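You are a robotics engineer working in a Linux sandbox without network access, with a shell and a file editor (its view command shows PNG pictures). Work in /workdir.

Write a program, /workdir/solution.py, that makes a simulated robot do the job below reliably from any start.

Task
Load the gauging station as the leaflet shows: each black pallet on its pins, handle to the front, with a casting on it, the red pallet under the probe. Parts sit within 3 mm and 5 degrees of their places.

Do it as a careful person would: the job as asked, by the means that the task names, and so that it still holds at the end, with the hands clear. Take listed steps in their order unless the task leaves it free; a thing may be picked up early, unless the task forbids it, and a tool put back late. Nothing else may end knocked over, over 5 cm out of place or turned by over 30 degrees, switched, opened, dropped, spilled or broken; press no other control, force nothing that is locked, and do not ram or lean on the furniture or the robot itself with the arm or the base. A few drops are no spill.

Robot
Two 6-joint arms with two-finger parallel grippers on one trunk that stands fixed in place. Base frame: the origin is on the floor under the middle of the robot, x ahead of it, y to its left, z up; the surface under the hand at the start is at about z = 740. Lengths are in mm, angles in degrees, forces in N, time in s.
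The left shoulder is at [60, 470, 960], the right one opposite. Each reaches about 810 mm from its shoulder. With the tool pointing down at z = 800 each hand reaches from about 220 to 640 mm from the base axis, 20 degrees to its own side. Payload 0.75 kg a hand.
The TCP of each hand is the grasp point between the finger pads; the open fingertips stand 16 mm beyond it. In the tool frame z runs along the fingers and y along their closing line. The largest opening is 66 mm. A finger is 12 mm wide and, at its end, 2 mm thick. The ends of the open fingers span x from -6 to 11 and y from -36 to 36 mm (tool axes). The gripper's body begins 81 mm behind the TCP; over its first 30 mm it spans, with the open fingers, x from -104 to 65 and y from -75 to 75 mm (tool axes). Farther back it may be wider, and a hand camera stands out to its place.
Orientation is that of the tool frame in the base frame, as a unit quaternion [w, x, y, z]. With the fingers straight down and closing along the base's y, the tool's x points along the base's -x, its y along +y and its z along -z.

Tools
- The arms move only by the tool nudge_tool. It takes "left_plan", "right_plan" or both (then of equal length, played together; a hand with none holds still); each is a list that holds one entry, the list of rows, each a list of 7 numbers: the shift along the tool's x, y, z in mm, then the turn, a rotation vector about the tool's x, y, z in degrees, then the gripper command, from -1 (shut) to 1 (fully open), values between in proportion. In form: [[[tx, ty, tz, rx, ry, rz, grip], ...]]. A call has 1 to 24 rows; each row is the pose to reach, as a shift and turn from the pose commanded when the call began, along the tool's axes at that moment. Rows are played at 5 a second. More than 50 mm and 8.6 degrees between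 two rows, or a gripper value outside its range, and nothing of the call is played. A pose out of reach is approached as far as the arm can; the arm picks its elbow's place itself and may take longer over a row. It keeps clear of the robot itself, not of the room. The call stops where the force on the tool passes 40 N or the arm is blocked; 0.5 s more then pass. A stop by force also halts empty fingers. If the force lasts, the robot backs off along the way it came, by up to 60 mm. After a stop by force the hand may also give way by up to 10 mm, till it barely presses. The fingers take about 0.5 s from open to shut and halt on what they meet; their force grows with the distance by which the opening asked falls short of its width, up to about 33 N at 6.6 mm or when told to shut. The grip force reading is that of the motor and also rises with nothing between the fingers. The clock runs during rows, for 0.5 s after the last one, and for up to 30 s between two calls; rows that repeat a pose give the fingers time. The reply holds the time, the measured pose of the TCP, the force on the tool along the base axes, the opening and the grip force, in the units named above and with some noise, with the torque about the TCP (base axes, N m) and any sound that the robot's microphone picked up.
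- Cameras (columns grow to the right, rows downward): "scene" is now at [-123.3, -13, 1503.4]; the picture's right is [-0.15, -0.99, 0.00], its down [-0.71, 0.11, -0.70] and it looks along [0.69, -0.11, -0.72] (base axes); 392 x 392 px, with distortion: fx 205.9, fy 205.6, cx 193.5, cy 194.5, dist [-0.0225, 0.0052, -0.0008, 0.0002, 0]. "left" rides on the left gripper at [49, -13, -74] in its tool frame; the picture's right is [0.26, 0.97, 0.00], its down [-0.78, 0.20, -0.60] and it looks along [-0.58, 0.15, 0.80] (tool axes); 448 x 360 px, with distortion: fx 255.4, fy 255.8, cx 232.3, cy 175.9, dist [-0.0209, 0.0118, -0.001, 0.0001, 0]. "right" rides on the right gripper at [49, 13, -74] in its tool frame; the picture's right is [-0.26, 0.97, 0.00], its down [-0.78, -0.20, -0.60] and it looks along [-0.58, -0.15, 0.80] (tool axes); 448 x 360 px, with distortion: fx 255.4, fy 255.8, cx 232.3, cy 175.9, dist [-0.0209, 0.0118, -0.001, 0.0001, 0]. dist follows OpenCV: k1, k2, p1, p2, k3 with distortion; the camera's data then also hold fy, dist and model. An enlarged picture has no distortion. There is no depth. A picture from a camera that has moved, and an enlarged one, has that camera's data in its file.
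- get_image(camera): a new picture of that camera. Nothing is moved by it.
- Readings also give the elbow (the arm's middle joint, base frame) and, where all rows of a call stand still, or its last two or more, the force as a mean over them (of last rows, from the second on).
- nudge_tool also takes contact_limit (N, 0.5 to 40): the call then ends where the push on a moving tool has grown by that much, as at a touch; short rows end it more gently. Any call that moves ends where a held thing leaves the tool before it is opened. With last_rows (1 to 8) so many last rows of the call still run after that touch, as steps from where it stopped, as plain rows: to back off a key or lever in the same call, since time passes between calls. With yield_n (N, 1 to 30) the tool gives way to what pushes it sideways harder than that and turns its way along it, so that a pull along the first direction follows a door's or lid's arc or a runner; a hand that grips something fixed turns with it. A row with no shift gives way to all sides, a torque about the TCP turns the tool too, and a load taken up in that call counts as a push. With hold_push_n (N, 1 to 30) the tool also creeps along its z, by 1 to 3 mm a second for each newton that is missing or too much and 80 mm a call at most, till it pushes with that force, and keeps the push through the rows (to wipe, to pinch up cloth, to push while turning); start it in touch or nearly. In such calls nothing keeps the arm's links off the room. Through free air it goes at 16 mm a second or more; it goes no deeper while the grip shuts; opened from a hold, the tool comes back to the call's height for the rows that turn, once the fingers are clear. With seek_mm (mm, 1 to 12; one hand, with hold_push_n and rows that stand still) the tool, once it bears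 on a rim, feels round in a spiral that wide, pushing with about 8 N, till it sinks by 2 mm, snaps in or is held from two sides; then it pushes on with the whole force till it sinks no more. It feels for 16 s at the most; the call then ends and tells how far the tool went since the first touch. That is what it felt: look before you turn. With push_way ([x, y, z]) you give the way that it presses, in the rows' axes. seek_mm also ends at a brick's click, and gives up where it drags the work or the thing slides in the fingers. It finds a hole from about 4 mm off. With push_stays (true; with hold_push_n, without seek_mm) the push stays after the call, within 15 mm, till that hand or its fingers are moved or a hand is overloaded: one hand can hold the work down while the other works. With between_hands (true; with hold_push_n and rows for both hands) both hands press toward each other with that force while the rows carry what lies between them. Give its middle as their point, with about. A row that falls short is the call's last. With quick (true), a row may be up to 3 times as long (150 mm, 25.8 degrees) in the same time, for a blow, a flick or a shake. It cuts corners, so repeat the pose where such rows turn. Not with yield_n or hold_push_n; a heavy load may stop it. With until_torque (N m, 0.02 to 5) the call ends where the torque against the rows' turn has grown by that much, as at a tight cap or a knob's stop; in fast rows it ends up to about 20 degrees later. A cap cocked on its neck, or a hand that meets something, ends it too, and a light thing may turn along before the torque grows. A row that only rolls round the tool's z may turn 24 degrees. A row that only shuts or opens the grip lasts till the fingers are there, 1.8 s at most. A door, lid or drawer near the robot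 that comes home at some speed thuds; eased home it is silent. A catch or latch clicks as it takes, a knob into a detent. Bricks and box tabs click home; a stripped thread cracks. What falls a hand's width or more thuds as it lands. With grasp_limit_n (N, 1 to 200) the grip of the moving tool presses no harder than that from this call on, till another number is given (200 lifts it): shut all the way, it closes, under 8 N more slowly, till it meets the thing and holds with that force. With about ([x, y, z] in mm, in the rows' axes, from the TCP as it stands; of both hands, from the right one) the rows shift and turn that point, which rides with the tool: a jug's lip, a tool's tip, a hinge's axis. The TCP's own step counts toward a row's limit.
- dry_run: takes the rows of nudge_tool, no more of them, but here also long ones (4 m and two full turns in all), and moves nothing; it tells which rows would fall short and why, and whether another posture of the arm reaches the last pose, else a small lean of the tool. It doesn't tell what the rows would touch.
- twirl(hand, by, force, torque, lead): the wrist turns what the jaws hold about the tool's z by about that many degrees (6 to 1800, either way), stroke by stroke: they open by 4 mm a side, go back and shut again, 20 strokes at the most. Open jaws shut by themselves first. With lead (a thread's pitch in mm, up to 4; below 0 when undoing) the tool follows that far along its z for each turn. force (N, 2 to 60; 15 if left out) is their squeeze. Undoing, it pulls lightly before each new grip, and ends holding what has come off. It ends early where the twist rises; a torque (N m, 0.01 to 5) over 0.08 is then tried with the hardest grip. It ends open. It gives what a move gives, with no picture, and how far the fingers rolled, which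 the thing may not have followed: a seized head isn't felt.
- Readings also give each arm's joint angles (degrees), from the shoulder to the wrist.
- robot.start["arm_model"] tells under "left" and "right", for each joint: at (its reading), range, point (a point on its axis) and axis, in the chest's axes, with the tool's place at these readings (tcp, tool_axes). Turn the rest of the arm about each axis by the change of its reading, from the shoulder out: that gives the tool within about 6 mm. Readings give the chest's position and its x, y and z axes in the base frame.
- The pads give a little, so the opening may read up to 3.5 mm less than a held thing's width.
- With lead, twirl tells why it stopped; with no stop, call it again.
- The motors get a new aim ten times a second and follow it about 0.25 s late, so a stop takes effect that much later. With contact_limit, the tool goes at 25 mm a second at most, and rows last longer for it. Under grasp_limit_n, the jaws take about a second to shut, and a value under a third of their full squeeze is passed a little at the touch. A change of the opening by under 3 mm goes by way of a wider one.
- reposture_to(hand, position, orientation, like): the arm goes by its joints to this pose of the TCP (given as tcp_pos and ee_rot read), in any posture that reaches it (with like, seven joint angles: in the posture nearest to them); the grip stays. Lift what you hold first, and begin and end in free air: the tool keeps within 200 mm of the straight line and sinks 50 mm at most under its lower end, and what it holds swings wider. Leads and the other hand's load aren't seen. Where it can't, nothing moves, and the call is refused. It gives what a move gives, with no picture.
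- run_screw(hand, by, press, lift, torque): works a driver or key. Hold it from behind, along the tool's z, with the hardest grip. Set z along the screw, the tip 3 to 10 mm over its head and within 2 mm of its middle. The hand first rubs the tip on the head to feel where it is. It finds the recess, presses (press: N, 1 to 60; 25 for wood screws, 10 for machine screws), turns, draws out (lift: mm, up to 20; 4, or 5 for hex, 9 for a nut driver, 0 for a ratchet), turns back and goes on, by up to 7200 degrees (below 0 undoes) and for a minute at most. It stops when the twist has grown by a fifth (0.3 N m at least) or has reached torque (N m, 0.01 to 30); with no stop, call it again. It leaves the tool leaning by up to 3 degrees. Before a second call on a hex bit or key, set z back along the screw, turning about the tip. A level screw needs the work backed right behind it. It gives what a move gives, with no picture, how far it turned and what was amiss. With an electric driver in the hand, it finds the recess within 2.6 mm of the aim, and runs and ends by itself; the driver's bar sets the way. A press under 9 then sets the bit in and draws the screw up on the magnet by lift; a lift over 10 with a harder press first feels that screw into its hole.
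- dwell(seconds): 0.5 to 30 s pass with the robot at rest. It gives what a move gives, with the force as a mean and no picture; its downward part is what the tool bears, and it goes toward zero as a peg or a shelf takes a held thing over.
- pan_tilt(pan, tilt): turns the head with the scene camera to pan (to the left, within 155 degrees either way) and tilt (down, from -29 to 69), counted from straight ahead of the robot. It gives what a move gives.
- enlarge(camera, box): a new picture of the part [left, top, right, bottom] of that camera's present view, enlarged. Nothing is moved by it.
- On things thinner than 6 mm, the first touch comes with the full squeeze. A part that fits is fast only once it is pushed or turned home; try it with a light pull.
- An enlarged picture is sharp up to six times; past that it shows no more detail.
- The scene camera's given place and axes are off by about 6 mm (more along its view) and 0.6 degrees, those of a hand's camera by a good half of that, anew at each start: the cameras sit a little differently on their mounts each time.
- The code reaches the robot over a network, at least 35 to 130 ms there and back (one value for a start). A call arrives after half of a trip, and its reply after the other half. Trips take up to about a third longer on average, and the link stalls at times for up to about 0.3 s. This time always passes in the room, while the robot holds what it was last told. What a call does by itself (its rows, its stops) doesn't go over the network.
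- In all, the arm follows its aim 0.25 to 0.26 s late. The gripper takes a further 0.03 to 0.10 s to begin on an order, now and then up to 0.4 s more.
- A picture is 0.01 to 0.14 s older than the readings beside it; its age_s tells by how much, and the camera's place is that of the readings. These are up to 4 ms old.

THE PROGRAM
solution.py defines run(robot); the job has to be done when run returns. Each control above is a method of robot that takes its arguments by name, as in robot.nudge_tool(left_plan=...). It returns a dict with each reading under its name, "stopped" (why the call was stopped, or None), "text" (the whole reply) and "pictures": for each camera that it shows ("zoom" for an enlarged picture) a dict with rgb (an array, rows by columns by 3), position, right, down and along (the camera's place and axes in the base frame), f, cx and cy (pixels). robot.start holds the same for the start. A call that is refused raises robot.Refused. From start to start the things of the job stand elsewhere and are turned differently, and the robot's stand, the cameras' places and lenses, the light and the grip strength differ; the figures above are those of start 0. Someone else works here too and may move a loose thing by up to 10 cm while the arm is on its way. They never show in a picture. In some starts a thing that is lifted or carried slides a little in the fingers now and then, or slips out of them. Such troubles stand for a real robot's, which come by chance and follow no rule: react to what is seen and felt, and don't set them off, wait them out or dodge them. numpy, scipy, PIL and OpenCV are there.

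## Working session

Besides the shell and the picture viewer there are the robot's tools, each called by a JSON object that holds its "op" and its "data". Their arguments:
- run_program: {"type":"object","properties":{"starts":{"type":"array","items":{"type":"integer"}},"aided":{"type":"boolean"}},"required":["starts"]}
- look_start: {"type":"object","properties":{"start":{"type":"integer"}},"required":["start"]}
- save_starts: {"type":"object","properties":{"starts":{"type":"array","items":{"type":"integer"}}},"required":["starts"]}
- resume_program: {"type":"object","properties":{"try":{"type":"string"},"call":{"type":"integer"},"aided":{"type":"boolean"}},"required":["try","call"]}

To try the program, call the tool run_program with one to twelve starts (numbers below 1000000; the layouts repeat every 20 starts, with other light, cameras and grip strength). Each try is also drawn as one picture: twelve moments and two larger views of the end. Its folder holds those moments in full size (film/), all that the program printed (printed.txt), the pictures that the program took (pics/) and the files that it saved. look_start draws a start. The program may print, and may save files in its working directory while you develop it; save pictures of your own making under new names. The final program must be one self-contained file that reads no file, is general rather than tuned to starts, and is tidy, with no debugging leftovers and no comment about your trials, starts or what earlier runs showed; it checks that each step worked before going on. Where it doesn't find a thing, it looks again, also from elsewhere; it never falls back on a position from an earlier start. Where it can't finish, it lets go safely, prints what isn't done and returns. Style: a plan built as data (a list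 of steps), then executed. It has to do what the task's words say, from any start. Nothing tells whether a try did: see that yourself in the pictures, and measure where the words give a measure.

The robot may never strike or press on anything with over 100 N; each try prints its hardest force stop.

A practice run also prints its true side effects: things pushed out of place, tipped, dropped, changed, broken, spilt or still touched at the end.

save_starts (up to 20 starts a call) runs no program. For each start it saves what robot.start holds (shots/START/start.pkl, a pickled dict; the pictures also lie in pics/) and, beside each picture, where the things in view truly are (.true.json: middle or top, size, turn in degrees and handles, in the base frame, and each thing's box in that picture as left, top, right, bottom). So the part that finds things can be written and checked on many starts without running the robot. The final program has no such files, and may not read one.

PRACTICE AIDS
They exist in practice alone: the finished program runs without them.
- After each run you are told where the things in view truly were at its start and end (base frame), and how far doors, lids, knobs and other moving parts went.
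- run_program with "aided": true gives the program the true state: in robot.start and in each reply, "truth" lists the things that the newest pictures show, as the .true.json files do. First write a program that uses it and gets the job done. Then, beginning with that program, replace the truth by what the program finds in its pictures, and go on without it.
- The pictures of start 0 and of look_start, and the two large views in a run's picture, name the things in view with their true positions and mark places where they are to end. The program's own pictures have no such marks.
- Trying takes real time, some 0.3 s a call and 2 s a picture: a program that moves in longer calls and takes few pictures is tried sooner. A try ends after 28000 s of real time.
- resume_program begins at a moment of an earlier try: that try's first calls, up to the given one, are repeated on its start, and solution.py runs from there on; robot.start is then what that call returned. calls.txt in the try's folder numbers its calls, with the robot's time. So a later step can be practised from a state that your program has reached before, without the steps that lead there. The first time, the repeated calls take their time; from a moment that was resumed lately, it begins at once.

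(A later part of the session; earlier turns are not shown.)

View /workdir/view/scenes0.png

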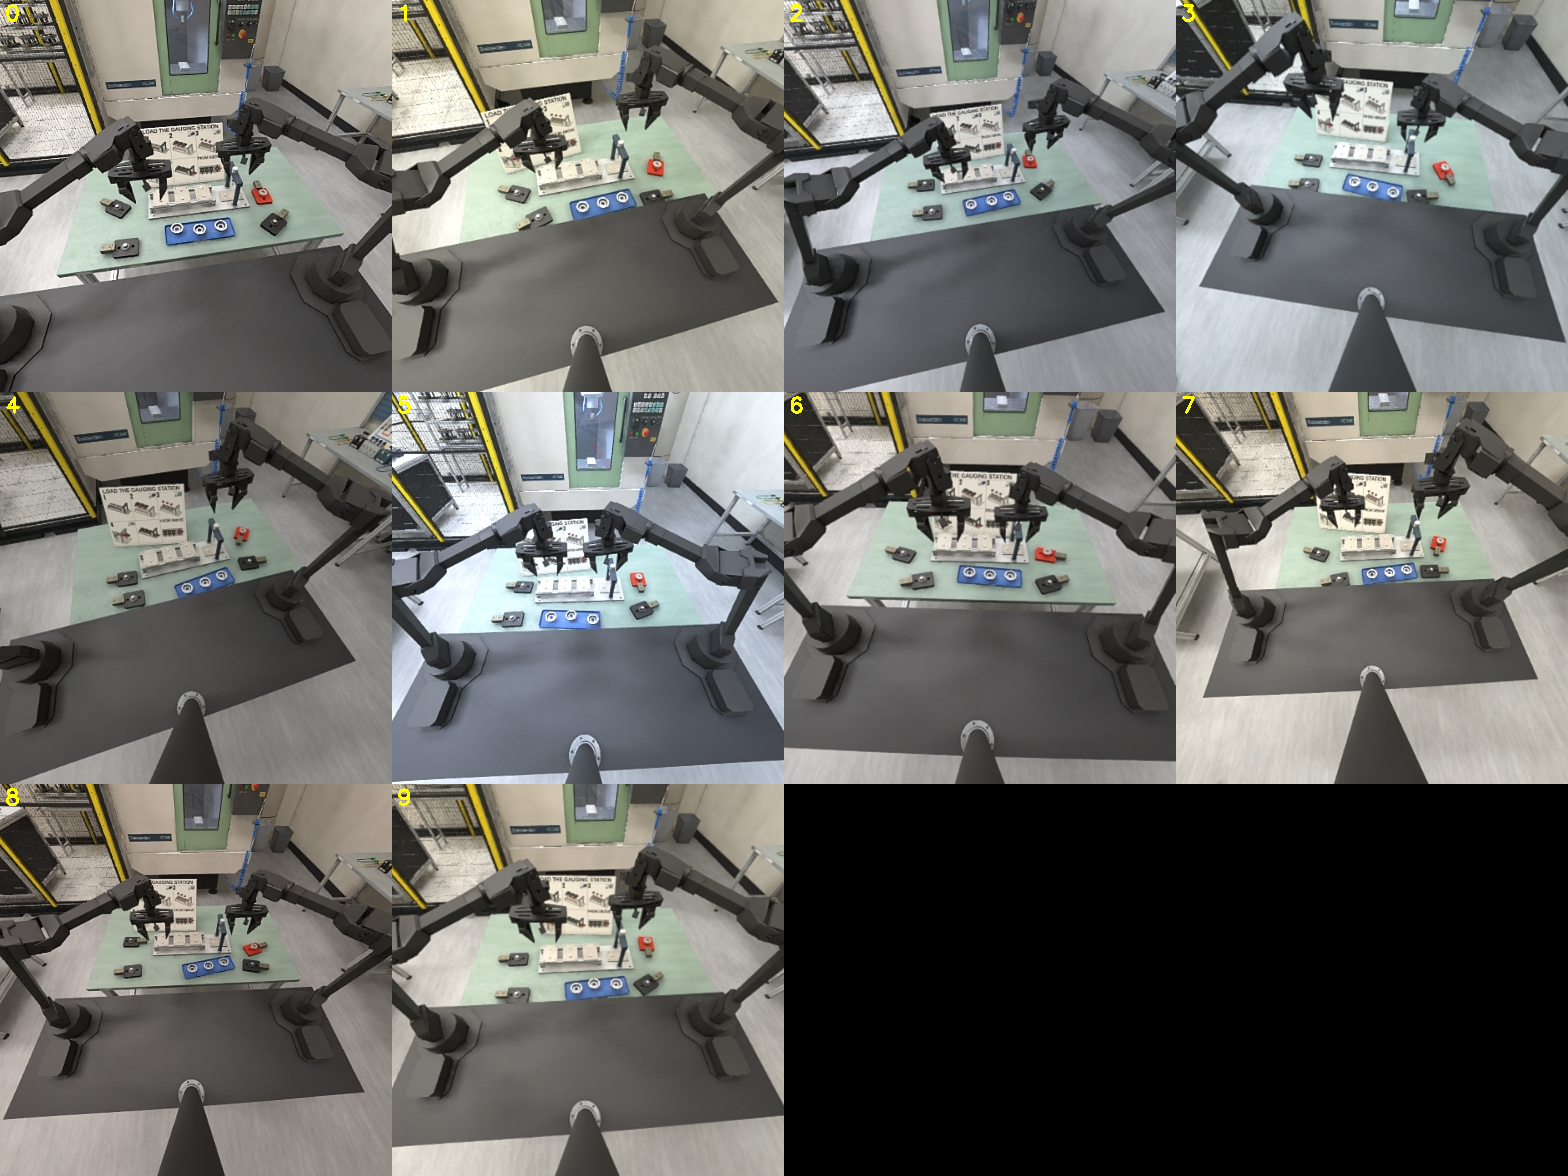

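```bash
cd /workdir; cat > solution.py <<'EOF'
import numpy as np, cv2, pickle, time
from scipy.spatial.transform import Rotation as Rot

def q2R(q): return Rot.from_quat([q[1],q[2],q[3],q[0]]).as_matrix()
DOWN=np.array([[-1,0,0],[0,1,0],[0,0,-1.]])
def Rz(a): return Rot.from_euler('z',a,degrees=True).as_matrix()

def run(robot):
    st=robot.start
    cmd={h:(np.array(st[h+'_tcp_pos']),q2R(st[h+'_ee_rot'])) for h in('left','right')}
    def move(**tg):
        n=1
        d={}
        for h,(p,R) in tg.items():
            p0,R0=cmd[h]
            t=R0.T@(np.array(p)-p0); r=np.degrees(Rot.from_matrix(R0.T@R).as_rotvec())
            d[h]=(t,r); n=max(n,int(np.ceil(np.linalg.norm(t)/40)),int(np.ceil(np.linalg.norm(r)/8)))
        a={h+'_plan':[[[*(t*k/n),*(r*k/n),1] for k in range(1,n+1)]] for h,(t,r) in d.items()}
        for k in a: a[k]=[[[float(x) for x in row] for row in a[k][0]]]
        r=robot.nudge_tool(**a)
        for h,(p,R) in tg.items(): cmd[h]=(np.array(p,float),R)
        print(r['text']); print(r.keys(), r['pictures'].keys())
        return r
    move(left=([300,560,1090],DOWN),right=([300,-600,1090],DOWN))
    r=robot.pan_tilt(pan=0,tilt=45); print(r['text'], r['pictures'].keys())
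    r=robot.get_image(camera='scene'); print(r['text'])
    p=r['pictures']['scene']
    def proj(P):
        d=np.array(P)-p['position']; z=d@p['along']
        return np.array([p['cx']+p['f']*(d@p['right'])/z,p['cy']+p['f']*(d@p['down'])/z])
    def zoom(P,w):
        c=proj(P)
        r=robot.enlarge(camera='scene',box=[int(c[0]-w/2),int(c[1]-w/2),int(c[0]+w/2),int(c[1]+w/2)])
        print(r['text']); z=r['pictures']['zoom']; print({k:(v if k!='rgb' else v.shape) for k,v in z.items()})
    zoom([750,-50,873],100)
    zoom([750,50,920],50)
    zoom([750,-150,920],50)
    zoom([720,50,800],50)
    zoom([720,-150,800],50)
    zoom([520,-100,780],110)
    zoom([520,-220,780],60)
    zoom([520,0,780],60)
    zoom([560,-468,760],50)
    zoom([343,215,760],50)
    zoom([380,-119,760],80)
    zoom([450,-100,760],260)
    print(r.keys())
    pickle.dump(r,open('last.pkl','wb'))
EOF
```

```text
(no output)
```

{"op": "run_program", "data": {"starts": [0], "aided": true}}

```text
start 0: the program ran to its end; ended at 6 s after 15 calls; force stops 0; side effects: none; picture: runs/003_start0/film.png
truly, at the start (base frame, mm): small pallet middle [343.0, 215.0, 757.0], turned 179.0 degrees; small casting middle [399.0, -23.0, 754.0], turned -115.0 degrees; small pallet middle [577.0, 264.0, 757.0], turned 145.0 degrees; small casting middle [380.0, -119.0, 754.0], turned -56.0 degrees; small pallet middle [376.0, -473.0, 757.0], turned 34.0 degrees; small casting middle [383.0, -214.0, 754.0], turned -39.0 degrees; small master pallet middle [560.0, -468.0, 759.0], turned 88.0 degrees; casting tray middle [380.0, -119.0, 747.0], turned -90.0 degrees
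truly, at the end (base frame, mm): small pallet middle [343.0, 215.0, 757.0], turned 179.0 degrees; small casting middle [399.0, -23.0, 754.0], turned -115.0 degrees; small pallet middle [577.0, 264.0, 757.0], turned 145.0 degrees; small casting middle [380.0, -119.0, 754.0], turned -56.0 degrees; small pallet middle [376.0, -473.0, 757.0], turned 34.0 degrees; small casting middle [383.0, -214.0, 754.0], turned -39.0 degrees; small master pallet middle [560.0, -468.0, 759.0], turned 88.0 degrees
e-01,  6.000e-04, -7.061e-01]), 'f': 1609.7, 'cx': -19.4, 'cy': 340.9, 'age_s': 0.047, 'rgb': (392, 392, 3)}
3.54 times; it has an f, cx and cy of its own
{'position': array([-1.214e+02,  1.000e-01,  1.505e+03]), 'right': array([ 9.e-04, -1.e+00,  0.e+00]), 'down': array([-7.061e-01, -6.000e-04, -7.081e-01]), 'along': array([ 7.081e-01,  6.000e-04, -7.061e-01]), 'f': 728.8, 'cx': 122.9, 'cy': 151.0, 'age_s': 0.051, 'rgb': (392, 392, 3)}
6.49 times; it has an f, cx and cy of its own
{'position': array([-1.214e+02,  1.000e-01,  1.505e+03]), 'right': array([ 9.e-04, -1.e+00,  0.e+00]), 'down': array([-7.061e-01, -6.000e-04, -7.081e-01]), 'along': array([ 7.081e-01,  6.000e-04, -7.061e-01]), 'f': 1337.3, 'cx': -107.2, 'cy': 114.0, 'age_s': 0.044, 'rgb': (392, 392, 3)}
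6.51 times; it has an f, cx and cy of its own
{'position': array([-1.214e+02,  1.000e-01,  1.505e+03]), 'right': array([ 9.e-04, -1.e+00,  0.e+00]), 'down': array([-7.061e-01, -6.000e-04, -7.081e-01]), 'along': array([ 7.081e-01,  6.000e-04, -7.061e-01]), 'f': 1341.0, 'cx': 199.2, 'cy': 113.9, 'age_s': 0.048, 'rgb': (392, 392, 3)}
7.71 times; it has an f, cx and cy of its own
{'position': array([-1.214e+02,  1.000e-01,  1.505e+03]), 'right': array([ 9.e-04, -1.e+00,  0.e+00]), 'down': array([-7.061e-01, -6.000e-04, -7.081e-01]), 'along': array([ 7.081e-01,  6.000e-04, -7.061e-01]), 'f': 1588.5, 'cx': -545.1, 'cy': 121.3, 'age_s': 0.051, 'rgb': (392, 392, 3)}
7.75 times; it has an f, cx and cy of its own
{'position': array([-1.214e+02,  1.000e-01,  1.505e+03]), 'right': array([ 9.e-04, -1.e+00,  0.e+00]), 'down': array([-7.061e-01, -6.000e-04, -7.081e-01]), 'along': array([ 7.081e-01,  6.000e-04, -7.061e-01]), 'f': 1596.4, 'cx': 605.1, 'cy': -175.3, 'age_s': 0.021, 'rgb': (392, 392, 3)}
4.86 times; it has an f, cx and cy of its own
{'position': array([-1.214e+02,  1.000e-01,  1.505e+03]), 'right': array([ 9.e-04, -1.e+00,  0.e+00]), 'down': array([-7.061e-01, -6.000e-04, -7.081e-01]), 'along': array([ 7.081e-01,  6.000e-04, -7.061e-01]), 'f': 1000.2, 'cx': 61.5, 'cy': -2.5, 'age_s': 0.048, 'rgb': (392, 392, 3)}
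1.48 times; it has an f, cx and cy of its own
{'position': array([-1.214e+02,  1.000e-01,  1.505e+03]), 'right': array([ 9.e-04, -1.e+00,  0.e+00]), 'down': array([-7.061e-01, -6.000e-04, -7.081e-01]), 'along': array([ 7.081e-01,  6.000e-04, -7.061e-01]), 'f': 304.4, 'cx': 163.3, 'cy': 155.1, 'age_s': 0.051, 'rgb': (392, 392, 3)}
dict_keys(['stopped', 'text', 'taken', 'truth', 'pictures'])
```

```bash
cd /workdir; ls -R runs/003_start0; head -80 runs/003_start0/printed.txt | cut -c1-300; cat runs/003_start0/calls.txt | cut -c1-200; cat > mont.py <<'EOF'
import sys,cv2,numpy as np,glob,os
def mont(files,out,cols=4,scale=1):
    ims=[]
    for f in files:
        im=cv2.imread(f) if isinstance(f,str) else f
        if scale!=1: im=cv2.resize(im,None,fx=scale,fy=scale,interpolation=cv2.INTER_CUBIC if scale>1 else cv2.INTER_AREA)
        if isinstance(f,str): cv2.putText(im,os.path.basename(f)[:-4],(3,14),0,0.5,(0,255,255),1)
        ims.append(im)
    h=max(i.shape[0] for i in ims); w=max(i.shape[1] for i in ims)
    rows=(len(ims)+cols-1)//cols
    M=np.zeros((rows*h,cols*w,3),np.uint8)
    for k,i in enumerate(ims): M[k//cols*h:k//cols*h+i.shape[0],k%cols*w:k%cols*w+i.shape[1]]=i
    cv2.imwrite(out,M)
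if __name__=='__main__':
    mont(sys.argv[4:],sys.argv[1],int(sys.argv[2]),float(sys.argv[3]))
EOF
python3 mont.py view/m.png 4 1 runs/003_start0/pics/*zoom*.png
```

```text
runs/003_start0:
calls.txt
film
film.png
last.pkl
pics
printed.txt
solution.py

runs/003_start0/film:
00_0s.png
01_0s.png
02_0s.png
03_5s.png
04_5s.png
05_5s.png
06_5s.png
07_5s.png
08_5s.png
09_6s.png
10_6s.png
11_6s.png

runs/003_start0/pics:
000_left.json
000_left.png
000_right.json
000_right.png
000_scene.json
000_scene.png
003_scene.json
003_scene.png
004_zoom.json
004_zoom.png
005_zoom.json
005_zoom.png
006_zoom.json
006_zoom.png
007_zoom.json
007_zoom.png
008_zoom.json
008_zoom.png
009_zoom.json
009_zoom.png
010_zoom.json
010_zoom.png
011_zoom.json
011_zoom.png
012_zoom.json
012_zoom.png
013_zoom.json
013_zoom.png
014_zoom.json
014_zoom.png
015_zoom.json
015_zoom.png
clock: 3.5
left_tcp_pos: [295.6, 558.4, 1086.1]
left_ee_rot: [-0.004, 0.0, 1.0, -0.01]
left_force: [-3.5, -1.1, -3.0]
left_ft_torque: [-0.04, 0.12, 0.02]
left_width: 65.9
left_finger_force: 0.2
left_joint angles: [-21.3, -19.6, 0.0, 105.1, 0.9, 95.3, -21.2]
left_elbow: [18.9, 452.9, 1261.9]
right_tcp_pos: [298.7, -596.9, 1088.1]
right_ee_rot: [-0.001, 0.0, 1.0, 0.009]
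right_force: [-2.6, 1.7, -1.0]
right_ft_torque: [0.02, 0.09, -0.01]
right_width: 66.0
right_finger_force: 0.0
right_joint angles: [-28.6, -16.3, 0.0, 101.8, 0.8, 95.0, -28.5]
right_elbow: [36.0, -457.1, 1265.3]
left joints allow a turn about the tool's z of: [150.0, -190.0]
right joints allow a turn about the tool's z of: [200.0, -140.0]
chest position: [-0.0, -0.2, 960.0]
chest axes: [[1.0, 0.0, 0.0], [0.0, 1.0, 0.0], [0.0, 0.0, 1.0]]
head pan, tilt: [-8.9, 45.9]
dict_keys(['stopped', 'text', 'clock', 'left_tcp_pos', 'left_ee_rot', 'left_force', 'left_ft_torque', 'left_width', 'left_finger_force', 'left_joint angles', 'left_elbow', 'right_tcp_pos', 'right_ee_rot', 'right_force', 'right_ft_torque', 'right_width', 'right_finger_force', 'right_joint angles', 'r
clock: 4.7
left_tcp_pos: [296.4, 558.3, 1086.0]
left_ee_rot: [-0.003, 0.0, 1.0, -0.011]
left_force: [-3.0, -1.1, -2.1]
left_ft_torque: [0.0, 0.09, 0.0]
left_width: 65.9
left_finger_force: 0.1
left_joint angles: [-21.3, -19.5, 0.0, 105.1, 1.1, 95.3, -21.2]
left_elbow: [18.9, 452.9, 1261.9]
right_tcp_pos: [298.8, -597.4, 1088.3]
right_ee_rot: [0.001, 0.0, 1.0, 0.01]
right_force: [-1.9, 1.0, 0.1]
right_ft_torque: [0.05, 0.12, -0.01]
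right_width: 66.0
right_finger_force: 0.1
right_joint angles: [-28.8, -16.2, 0.0, 101.8, 0.9, 94.9, -28.8]
right_elbow: [35.4, -457.9, 1261.8]
chest position: [-0.0, -0.2, 960.0]
chest axes: [[1.0, 0.0, 0.0], [0.0, 1.0, 0.0], [0.0, 0.0, 1.0]]
head pan, tilt: [0.0, 44.9] dict_keys([])
taken
3.90 times; it has an f, cx and cy of its own
{'position': array([-1.214e+02,  1.000e-01,  1.505e+03]), 'right': array([ 9.e-04, -1.e+00,  0.e+00]), 'down': array([-7.061e-01, -6.000e-04, -7.081e-01]), 'along': array([ 7.081e-01,  6.000e-04, -7.061e-01]), 'f': 802.8, 'cx': 158.7, 'cy': 323.4, 'age_s': 0.034, 'rgb': (392, 392, 3)}
7.80 times; it has an f, cx and cy of its own
{'position': array([-1.214e+02,  1.000e-01,  1.505e+03]), 'right': array([ 9.e-04, -1.e+00,  0.e+00]), 'down': array([-7.061e-01, -6.000e-04, -7.081e-01]), 'along': array([ 7.081e-01,  6.000e-04, -7.061e-01]), 'f': 1607.0, 'cx': 278.2, 'cy': 512.8, 'age_s': 0.047, 'rgb': (392, 392, 3)}
7.79 times; it has an f, cx and cy of its own
{'position': array([-1.214e+02,  1.000e-01,  1.505e+03]), 'right': array([ 9.e-04, -1.e+00,  0.e+00]), 'down': array([-7.061e-01, -6.000e-04, -7.081e-01]), 'along': array([ 7.081e-01,  6.000e-04, -7.061e-01]), 'f': 1604.3, 'cx': -34.6, 'cy': 512.6, 'age_s': 0.041, 'rgb': (392, 392, 3)}
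7.82 times; it has an f, cx and cy of its own
{'position': array([-1.214e+02,  1.000e-01,  1.505e+03]), 'right': array([ 9.e-04, -1.e+00,  0.e+00]), 'down': array([-7.061e-01, -6.000e-04, -7.081e-01]), 'along': array([ 7.081e-01,  6.000e-04, -7.061e-01]), 'f': 1609.7, 'cx': 270.5, 'cy': 340.9, 'age_s': 0.044, 'rgb': (392, 392, 3)}
7.82 times; it has an f, cx and cy of its own
{'position': array([-1.214e+02,  1.000e-01,  1.505e+03]), 'right': array([ 9.e-04, -1.e+00,  0.e+00]), 'down': array([-7.061e-01, -6.000e-04, -7.081e-01]), 'along': array([ 7.081e-01,  6.000e-04, -7.061e-01]), 'f': 1609.7, 'cx': -19.4, 'cy': 340.9, 'age_s': 0.047, 'rgb': (392, 392, 3)}
3.54 times; it has an f, cx and cy of its own
{'position': array([-1.214e+02,  1.000e-01,  1.505e+03]), 'right': array([ 9.e-04, -1.e+00,  0.e+00]), 'down': array([-7.061e-01, -6.000e-04, -7.081e-01]), 'along': array([ 7.081e-01,  6.000e-04, -7.061e-01]), 'f': 728.8, 'cx': 122.9, 'cy': 151.0, 'age_s': 0.051, 'rgb': (392, 392, 3)}
6.49 times; it has an f, cx and cy of its own
{'position': array([-1.214e+02,  1.000e-01,  1.505e+03]), 'right': array([ 9.e-04, -1.e+00,  0.e+00]), 'down': array([-7.061e-01, -6.000e-04, -7.081e-01]), 'along': array([ 7.081e-01,  6.000e-04, -7.061e-01]), 'f': 1337.3, 'cx': -107.2, 'cy': 114.0, 'age_s': 0.044, 'rgb': (392, 392, 3)}
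6.51 times; it has an f, cx and cy of its own
{'position': array([-1.214e+02,  1.000e-01,  1.505e+03]), 'right': array([ 9.e-04, -1.e+00,  0.e+00]), 'down': array([-7.061e-01, -6.000e-04, -7.081e-01]), 'along': array([ 7.081e-01,  6.000e-04, -7.061e-01]), 'f': 1341.0, 'cx': 199.2, 'cy': 113.9, 'age_s': 0.048, 'rgb': (392, 392, 3)}
7.71 times; it has an f, cx and cy of its own
{'position': array([-1.214e+02,  1.000e-01,  1.505e+03]), 'right': array([ 9.e-04, -1.e+00,  0.e+00]), 'down': array([-7.061e-01, -6.000e-04, -7.081e-01]), 'along': array([ 7.081e-01,  6.000e-04, -7.061e-01]), 'f': 1588.5, 'cx': -545.1, 'cy': 121.3, 'age_s': 0.051, 'rgb': (392, 392, 3)}
7.75 times; it has an f, cx and cy of its own
{'position': array([-1.214e+02,  1.000e-01,  1.505e+03]), 'right': array([ 9.e-04, -1.e+00,  0.e+00]), 'down': array([-7.061e-01, -6.000e-04, -7.081e-01]), 'along': array([ 7.081e-01,  6.000e-04, -7.061e-01]), 'f': 1596.4, 'cx': 605.1, 'cy': -175.3, 'age_s': 0.021, 'rgb': (392, 392, 3)}
4.86 times; it has an f, cx and cy of its own
{'position': array([-1.214e+02,  1.000e-01,  1.505e+03]), 'right': array([ 9.e-04, -1.e+00,  0.e+00]), 'down': array([-7.061e-01, -6.000e-04, -7.081e-01]), 'along': array([ 7.081e-01,  6.000e-04, -7.061e-01]), 'f': 1000.2, 'cx': 61.5, 'cy': -2.5, 'age_s': 0.048, 'rgb': (392, 392, 3)}
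1.48 times; it has an f, cx and cy of its own
{'position': array([-1.214e+02,  1.000e-01,  1.505e+03]), 'right': array([ 9.e-04, -1.e+00,  0.e+00]), 'down': array([-7.061e-01, -6.000e-04, -7.081e-01]), 'along': array([ 7.081e-01,  6.000e-04, -7.061e-01]), 'f': 304.4, 'cx': 163.3, 'cy': 155.1, 'age_s': 0.051, 'rgb': (392, 392, 3)}
dict_keys(['stopped', 'text', 'taken', 'truth', 'pictures'])
1 3.5 s nudge_tool
2 4.7 s pan_tilt
3 4.7 s get_image
4 4.8 s enlarge
5 4.9 s enlarge
6 4.9 s enlarge
7 5.0 s enlarge
8 5.1 s enlarge
9 5.2 s enlarge
10 5.2 s enlarge
11 5.3 s enlarge
12 5.3 s enlarge
13 5.4 s enlarge
14 5.5 s enlarge
15 5.5 s enlarge
```

View /workdir/view/m.png

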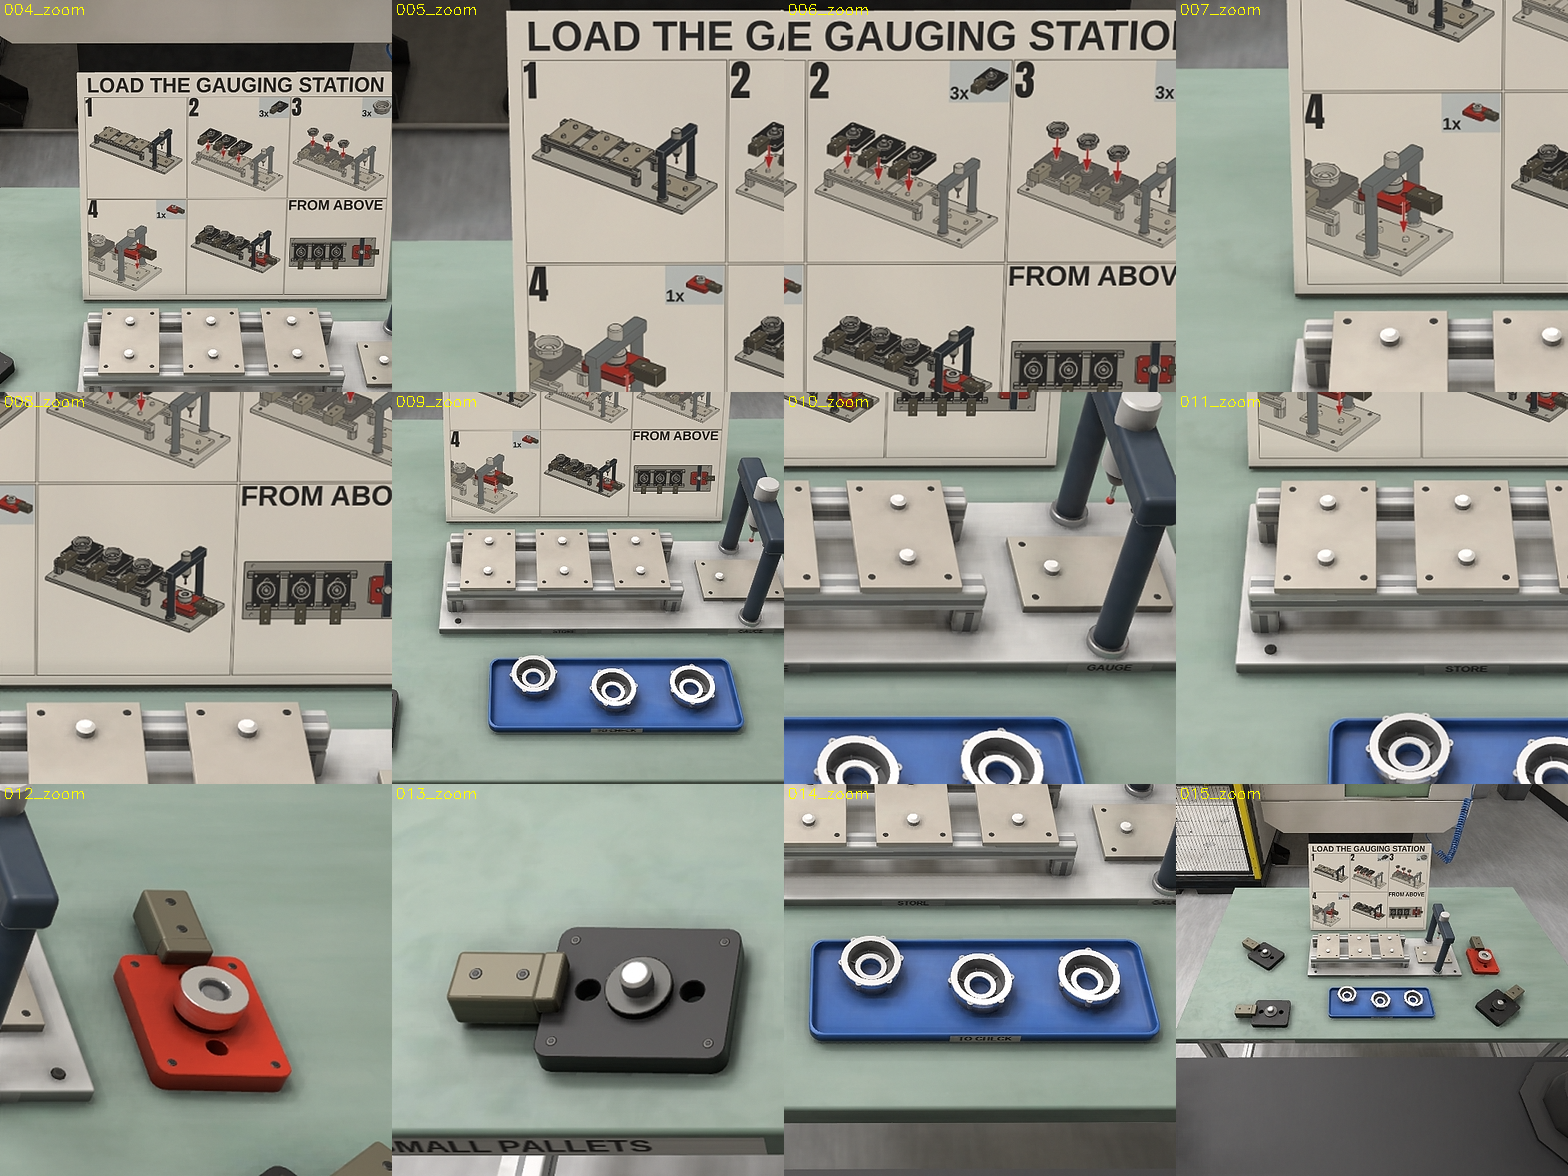

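View /workdir/runs/003_start0/film.png

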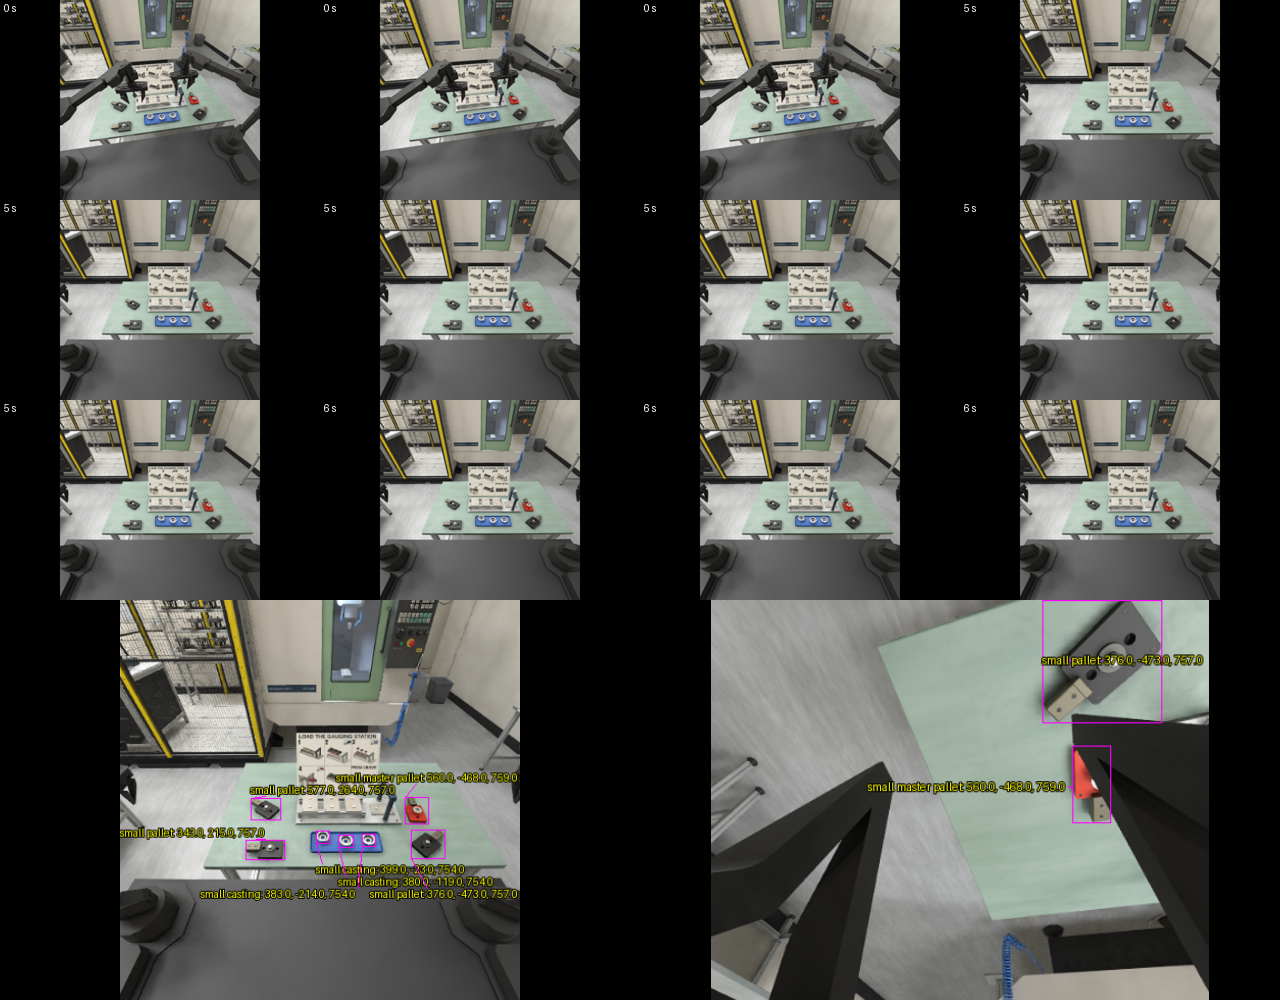

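```bash
cd /workdir; python3 -c "
import pickle
r=pickle.load(open('runs/003_start0/last.pkl','rb'))
print(r['truth']); print(r['taken'])
" | cut -c1-900
cat > explib.py <<'EOF'
import numpy as np, cv2, pickle, time
from scipy.spatial.transform import Rotation as Rot
np.set_printoptions(precision=2,suppress=True,linewidth=200)
def q2R(q): return Rot.from_quat([q[1],q[2],q[3],q[0]]).as_matrix()
DOWN=np.array([[-1,0,0],[0,1,0],[0,0,-1.]])
def Rz(a): return Rot.from_euler('z',a,degrees=True).as_matrix()
def Ry(a): return Rot.from_euler('y',a,degrees=True).as_matrix()
def Rx(a): return Rot.from_euler('x',a,degrees=True).as_matrix()
def tool(yaw,tilt=0): return Rz(yaw)@Ry(-tilt)@DOWN
class X:
    def __init__(s,robot):
        s.r=robot; st=robot.start; s.last=st
        s.cmd={h:(np.array(st[h+'_tcp_pos']),q2R(st[h+'_ee_rot'])) for h in('left','right')}
        s.g={'left':1,'right':1}; s.log=[]; s.n=0
    def rec(s,name,r):
        s.n+=1
        if 'clock' in r: s.last=r
        s.log.append((s.n,name,{k:v for k,v in r.items() if k!='pictures'},{h:(c[0].copy(),c[1].copy()) for h,c in s.cmd.items()}))
        pickle.dump(s.log,open('log.pkl','wb'))
        return r
    def show(s,h):
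        r=s.last; p,R=s.cmd[h]
        print(s.n,h,'t',r['clock'],'cmd',p,'err',np.array(r[h+'_tcp_pos'])-p,'rot',np.degrees(Rot.from_matrix(q2R(r[h+'_ee_rot'])@R.T).as_rotvec()),'F',r[h+'_force'],'T',r[h+'_ft_torque'],'w',r[h+'_width'],r[h+'_finger_force'],r['stopped'])
    def move(s,opts={},step=40,hold=1,**tg):
        n=1; d={}
        for h,(p,R) in tg.items():
            p0,R0=s.cmd[h]
            t=R0.T@(np.array(p)-p0); r=np.degrees(Rot.from_matrix(R0.T@R).as_rotvec())
            d[h]=(t,r); n=max(n,int(np.ceil(np.linalg.norm(t)/step)),int(np.ceil(np.linalg.norm(r)/8)))
        a={h+'_plan':[[[float(x) for x in (*(t*min(k,n)/n),*(r*min(k,n)/n),s.g[h])] for k in range(1,min(24,n+hold)+1)]] for h,(t,r) in d.items()}
        r=s.r.nudge_tool(**a,**opts)
        for h,(p,R) in tg.items(): s.cmd[h]=(np.array(p,float),R)
        s.rec('move',r)
        for h in tg: s.show(h)
        return r
    def grip(s,h,g,opts={}):
        s.g[h]=g
        r=s.r.nudge_tool(**{h+'_plan':[[[0,0,0,0,0,0,g]]*3]},**opts); s.rec('grip',r); s.show(h); return r
    def img(s,c): return s.rec('img',s.r.get_image(camera=c))['pictures'][c]
    def zoom(s,c,box): return s.rec('zoom',s.r.enlarge(camera=c,box=[int(b) for b in box]))['pictures']['zoom']
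    def zoomat(s,c,p,P,w):
        u=proj(p,P); k=p['rgb'].shape[0]/p['rgb'].shape[1]
        return s.zoom(c,[u[0]-w/2,u[1]-k*w/2,u[0]+w/2,u[1]+k*w/2])
    def pan(s,pan,tilt): return s.rec('pan',s.r.pan_tilt(pan=pan,tilt=tilt))
def proj(p,P):
    d=np.array(P)-p['position']; z=d@p['along']
    return np.array([p['cx']+p['f']*(d@p['right'])/z,p['cy']+p['f']*(d@p['down'])/z])
EOF
cat > t1.py <<'EOF'
def run(robot):
    x=X(robot)
    x.move(left=([300,560,1090],DOWN),right=([300,-600,1090],DOWN))
    x.pan(0,45)
    p=x.img('scene')
    for y in (60,-40,-140,-240): x.zoomat('scene',p,[540,y,780],50)
    x.zoomat('scene',p,[540,-270,860],50)
    # black pallet
    x.move(left=([343,240,900],tool(-90,0)))
    p=x.img('left'); x.zoom('left',[120,0,344,180])
    x.move(left=([343,290,860],tool(-90,-25)))
    p=x.img('left'); x.zoom('left',[120,0,344,180])
    x.move(left=([360,215,860],tool(0,0)))
    p=x.img('left'); x.zoom('left',[120,0,344,180])
    x.move(left=([400,-23,880],tool(0,0)))
    x.move(left=([400,-23,830],tool(0,-20)))
    p=x.img('left'); x.zoom('left',[160,20,304,136])
    x.move(left=([420,0,900],tool(0,0)))
    x.move(left=([500,0,900],tool(0,0)))
    p=x.img('left'); x.zoom('left',[120,0,344,180])
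    q=x.img('scene'); x.zoomat('scene',q,[500,0,960],80)
    x.move(left=([560,0,900],tool(0,-20)))
    p=x.img('left'); x.zoom('left',[120,0,344,180])
    x.move(left=([450,0,1000],tool(0,0)))
    x.move(left=([450,-80,1000],tool(0,35)))
    p=x.img('left'); x.zoom('left',[120,0,344,180])
    x.move(left=([300,400,1090],DOWN))
    x.move(right=([540,-400,1000],tool(90,0)))
    p=x.img('right'); x.zoom('right',[120,0,344,180])
    q=x.img('scene'); x.zoomat('scene',q,[540,-400,1080],80)
    x.move(right=([540,-440,880],tool(90,25)))
    p=x.img('right'); x.zoom('right',[120,0,344,180])
    q=x.img('scene'); x.zoomat('scene',q,[540,-400,900],90)
    x.move(right=([560,-468,860],tool(90,-10)))
    p=x.img('right'); x.zoom('right',[120,0,344,180])
EOF
cat explib.py t1.py > solution.py
```

```text
[{'name': 'small pallet', 'centre': [343.0, 215.0, 757.0], 'size': [80.0, 148.0, 34.0], 'yaw': 179.0, 'tilt': 0, 'foot_top_z': [740.0, 774.0]}, {'name': 'small casting', 'centre': [399.0, -23.0, 754.0], 'size': [56.0, 56.0, 20.0], 'yaw': -115.0, 'tilt': 0, 'foot_top_z': [744.0, 764.0]}, {'name': 'small pallet', 'centre': [577.0, 264.0, 757.0], 'size': [80.0, 148.0, 34.0], 'yaw': 145.0, 'tilt': 0, 'foot_top_z': [740.0, 774.0]}, {'name': 'small casting', 'centre': [380.0, -119.0, 754.0], 'size': [56.0, 56.0, 20.0], 'yaw': -56.0, 'tilt': 0, 'foot_top_z': [744.0, 764.0]}, {'name': 'small pallet', 'centre': [376.0, -473.0, 757.0], 'size': [80.0, 148.0, 34.0], 'yaw': 34.0, 'tilt': 0, 'foot_top_z': [740.0, 774.0]}, {'name': 'small casting', 'centre': [383.0, -214.0, 754.0], 'size': [56.0, 56.0, 20.0], 'yaw': -39.0, 'tilt': 0, 'foot_top_z': [744.0, 764.0]}, {'name': 'small master pallet', 'centr
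```

{"op": "run_program", "data": {"starts": [0], "aided": true}}

```text
start 0: the program ran to its end; ended at 34 s after 48 calls; force stops 0; side effects: none; picture: runs/004_start0/film.png
truly, at the start (base frame, mm): small pallet middle [343.0, 215.0, 757.0], turned 179.0 degrees; small casting middle [399.0, -23.0, 754.0], turned -115.0 degrees; small pallet middle [577.0, 264.0, 757.0], turned 145.0 degrees; small casting middle [380.0, -119.0, 754.0], turned -56.0 degrees; small pallet middle [376.0, -473.0, 757.0], turned 34.0 degrees; small casting middle [383.0, -214.0, 754.0], turned -39.0 degrees; small master pallet middle [560.0, -468.0, 759.0], turned 88.0 degrees; casting tray middle [380.0, -119.0, 747.0], turned -90.0 degrees
truly, at the end (base frame, mm): small pallet middle [343.0, 215.0, 757.0], turned 179.0 degrees; small casting middle [399.0, -23.0, 754.0], turned -115.0 degrees; small pallet middle [577.0, 264.0, 757.0], turned 145.0 degrees; small casting middle [380.0, -119.0, 754.0], turned -56.0 degrees; small pallet middle [376.0, -473.0, 757.0], turned 34.0 degrees; small casting middle [383.0, -214.0, 754.0], turned -39.0 degrees; small master pallet middle [560.0, -468.0, 759.0], turned 88.0 degrees; casting tray middle [380.0, -119.0, 747.0], turned -90.0 degrees; leaflet middle [788.0, -105.0, 873.0], turned -90.0 degrees
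1 left t 3.5 cmd [ 300.  560. 1090.] err [-4.2 -1.6 -3.3] rot [-1.15  0.34 -0.11] F [-3.0, -0.9, -2.4] T [-0.04, 0.12, 0.02] w 65.9 0.2 None
1 right t 3.5 cmd [ 300. -600. 1090.] err [-1.8  2.9 -2. ] rot [0.92 0.11 0.  ] F [-2.6, 1.6, -0.9] T [0.03, 0.09, -0.01] w 66.0 0.0 None
9 left t 8.2 cmd [343. 240. 900.] err [-3.4  1.5  1.6] rot [-0.4   0.57  0.57] F [-4.0, 3.8, -0.8] T [0.07, 0.15, 0.05] w 65.9 0.0 None
12 left t 10.0 cmd [343. 290. 860.] err [-0.9 -0.6  3. ] rot [-0.84  0.11  0.27] F [-2.9, 3.1, 0.2] T [-0.13, -0.06, -0.03] w 65.9 0.1 None
15 left t 13.3 cmd [360. 215. 860.] err [ 0.2  0.9 -5.6] rot [ 0.34  0.8  -0.34] F [3.6, -2.0, -2.0] T [0.1, 0.07, 0.0] w 65.9 0.0 None
18 left t 15.4 cmd [400. -23. 880.] err [1.8 6.8 5.7] rot [-0.69 -0.23 -0.23] F [-3.6, 4.5, 0.4] T [-0.05, -0.02, -0.07] w 65.9 0.1 None
19 left t 16.2 cmd [400. -23. 830.] err [-0.2  6.9 50.6] rot [ -0.4  -19.54  -0.28] F [-0.2, -1.4, 1.1] T [0.08, 0.0, -0.02] w 65.9 0.0 None
22 left t 17.9 cmd [420.   0. 900.] err [-25.1   8.8  34.9] rot [  1.15 -18.19   0.  ] F [5.1, -7.0, 0.8] T [0.12, 0.07, 0.06] w 65.9 0.1 None
23 left t 19.0 cmd [500.   0. 900.] err [-38.3   8.   77.7] rot [ -0.58 -19.45   0.  ] F [-3.2, 4.7, -0.2] T [-0.05, -0.07, -0.03] w 65.9 0.1 None
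28 left t 20.1 cmd [560.   0. 900.] err [-97.8   7.2  79.3] rot [ -0.81 -39.58   0.14] F [-0.6, 0.3, 1.3] T [-0.04, -0.09, -0.01] w 65.9 0.3 None
31 left t 21.9 cmd [ 450.    0. 1000.] err [-136.1    8.9  -32.4] rot [  1.17 -38.9    0.  ] F [2.0, -6.7, 0.1] T [0.09, 0.02, 0.06] w 65.9 0.0 None
32 left t 23.7 cmd [ 450.  -80. 1000.] err [-135.2   11.5  -18.6] rot [  0.15 -39.15  -0.08] F [-1.0, 7.7, -0.6] T [-0.02, 0.1, -0.11] w 65.9 0.1 None
35 left t 26.8 cmd [ 300.  400. 1090.] err [-142.6  -37.8 -131.3] rot [ -1.06 -43.43   0.12] F [-1.0, -3.2, 0.7] T [-0.03, -0.02, -0.11] w 65.9 0.0 None
36 right t 30.0 cmd [ 540. -400. 1000.] err [-1.6 -0.3  1.3] rot [ 0.65 -0.16 -0.4 ] F [-6.3, -1.4, -2.9] T [0.03, -0.1, 0.02] w 66.0 0.0 None
41 right t 31.9 cmd [ 540. -440.  880.] err [0.2 2.4 3.8] rot [ 0.32 -0.54  0.21] F [1.1, -0.6, 2.0] T [-0.01, 0.11, 0.11] w 66.0 0.1 None
46 right t 34.0 cmd [ 560. -468.  860.] err [-3.1  2.4  0.3] rot [ 0.84 -0.07  0.17] F [-5.5, -1.0, 0.1] T [0.07, -0.04, 0.0] w 66.0 0.0 None
```

```bash
cd /workdir; python3 -c "
import pickle
L=pickle.load(open('runs/004_start0/log.pkl','rb'))
print(L[18][2]['text']); print([k for k in L[18][2]])
"; ls runs/004_start0/pics/*.png | wc -l; cd runs/004_start0/pics; python3 ../../../mont.py ../../../view/m.png 4 1 00[4-8]*png 01[0-7]*png 02[01]*png
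```

```text
clock: 16.2
left_tcp_pos: [399.8, -16.1, 880.6]
left_ee_rot: [-0.004, 0.003, 1.0, -0.003]
left_force: [-0.2, -1.4, 1.1]
left_ft_torque: [0.08, 0.0, -0.02]
left_width: 65.9
left_finger_force: 0.0
left_joint angles: [54.8, 65.2, 0.0, 15.4, 0.7, 99.5, 54.6]
left_elbow: [229.8, 228.8, 1033.4]
left hand out of reach, approached as far as the arm can: row 1 (row 1: the arm is stretched; short by 14.0 mm and 6.0 degrees)
right_tcp_pos: [299.7, -598.5, 1089.1]
right_ee_rot: [0.002, 0.001, 1.0, 0.007]
right_force: [-0.4, 0.6, -0.4]
right_ft_torque: [0.04, 0.04, -0.01]
right_width: 66.0
right_finger_force: 0.0
right_joint angles: [-28.8, -16.2, 0.0, 101.6, 0.8, 94.9, -28.7]
right_elbow: [36.9, -458.8, 1261.8]
left joints allow a turn about the tool's z of: [230.0, -120.0]
chest position: [-0.0, -0.2, 960.0]
chest axes: [[1.0, 0.0, 0.0], [0.0, 1.0, 0.0], [0.0, 0.0, 1.0]]
head pan, tilt: [0.0, 45.0]
['stopped', 'text', 'clock', 'left_tcp_pos', 'left_ee_rot', 'left_force', 'left_ft_torque', 'left_width', 'left_finger_force', 'left_joint angles', 'left_elbow', 'left hand out of reach, approached as far as the arm can', 'right_tcp_pos', 'right_ee_rot', 'right_force', 'right_ft_torque', 'right_width', 'right_finger_force', 'right_joint angles', 'right_elbow', "left joints allow a turn about the tool's z of", 'chest position', 'chest axes', 'head pan, tilt', 'truth']
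35[ WARN:0@0.118] global loadsave.cpp:275 findDecoder imread_('02[01]*png'): can't open/read file: check file path/integrity
Traceback (most recent call last):
  File "/workdir/runs/004_start0/pics/../../../mont.py", line 15, in <module>
    mont(sys.argv[4:],sys.argv[1],int(sys.argv[2]),float(sys.argv[3]))
    ~~~~^^^^^^^^^^^^^^^^^^^^^^^^^^^^^^^^^^^^^^^^^^^^^^^^^^^^^^^^^^^^^^
  File "/workdir/runs/004_start0/pics/../../../mont.py", line 9, in mont
    h=max(i.shape[0] for i in ims); w=max(i.shape[1] for i in ims)
  File "/workdir/runs/004_start0/pics/../../../mont.py", line 9, in <genexpr>
    h=max(i.shape[0] for i in ims); w=max(i.shape[1] for i in ims)
          ^^^^^^^
AttributeError: 'NoneType' object has no attribute 'shape'
```

View /workdir/view/m.png

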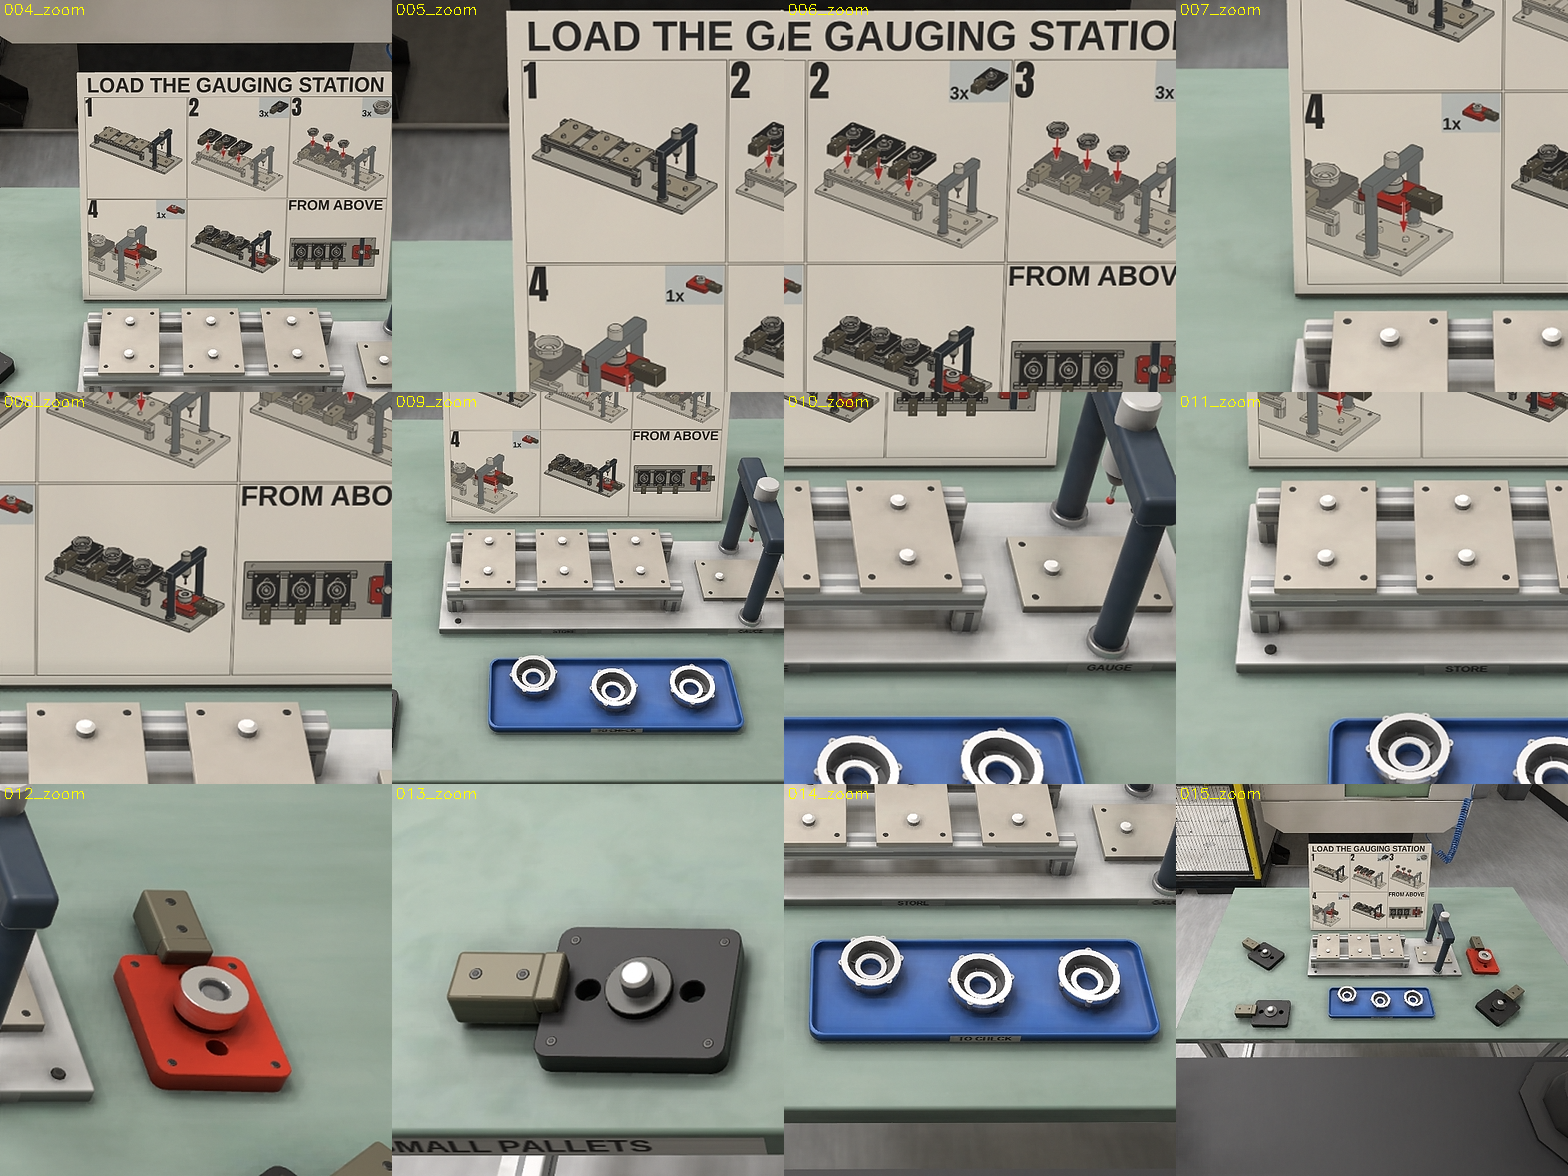

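```bash
cd /workdir; ls runs/004_start0/pics/*.png | xargs -n1 basename | tr '\n' ' '; cd runs/004_start0/pics; python3 ../../../mont.py ../../../view/m.png 4 1 $(ls *.png | sed -n '5,17p')
```

```text
000_left.png 000_right.png 000_scene.png 003_scene.png 004_zoom.png 005_zoom.png 006_zoom.png 007_zoom.png 008_zoom.png 010_left.png 011_zoom.png 014_left.png 015_zoom.png 017_left.png 018_zoom.png 022_left.png 023_zoom.png 026_left.png 027_zoom.png 028_scene.png 029_zoom.png 031_left.png 032_zoom.png 035_left.png 036_zoom.png 040_right.png 041_zoom.png 042_scene.png 043_zoom.png 045_right.png 046_zoom.png 047_scene.png 048_zoom.png 050_right.png 051_zoom.png 
```

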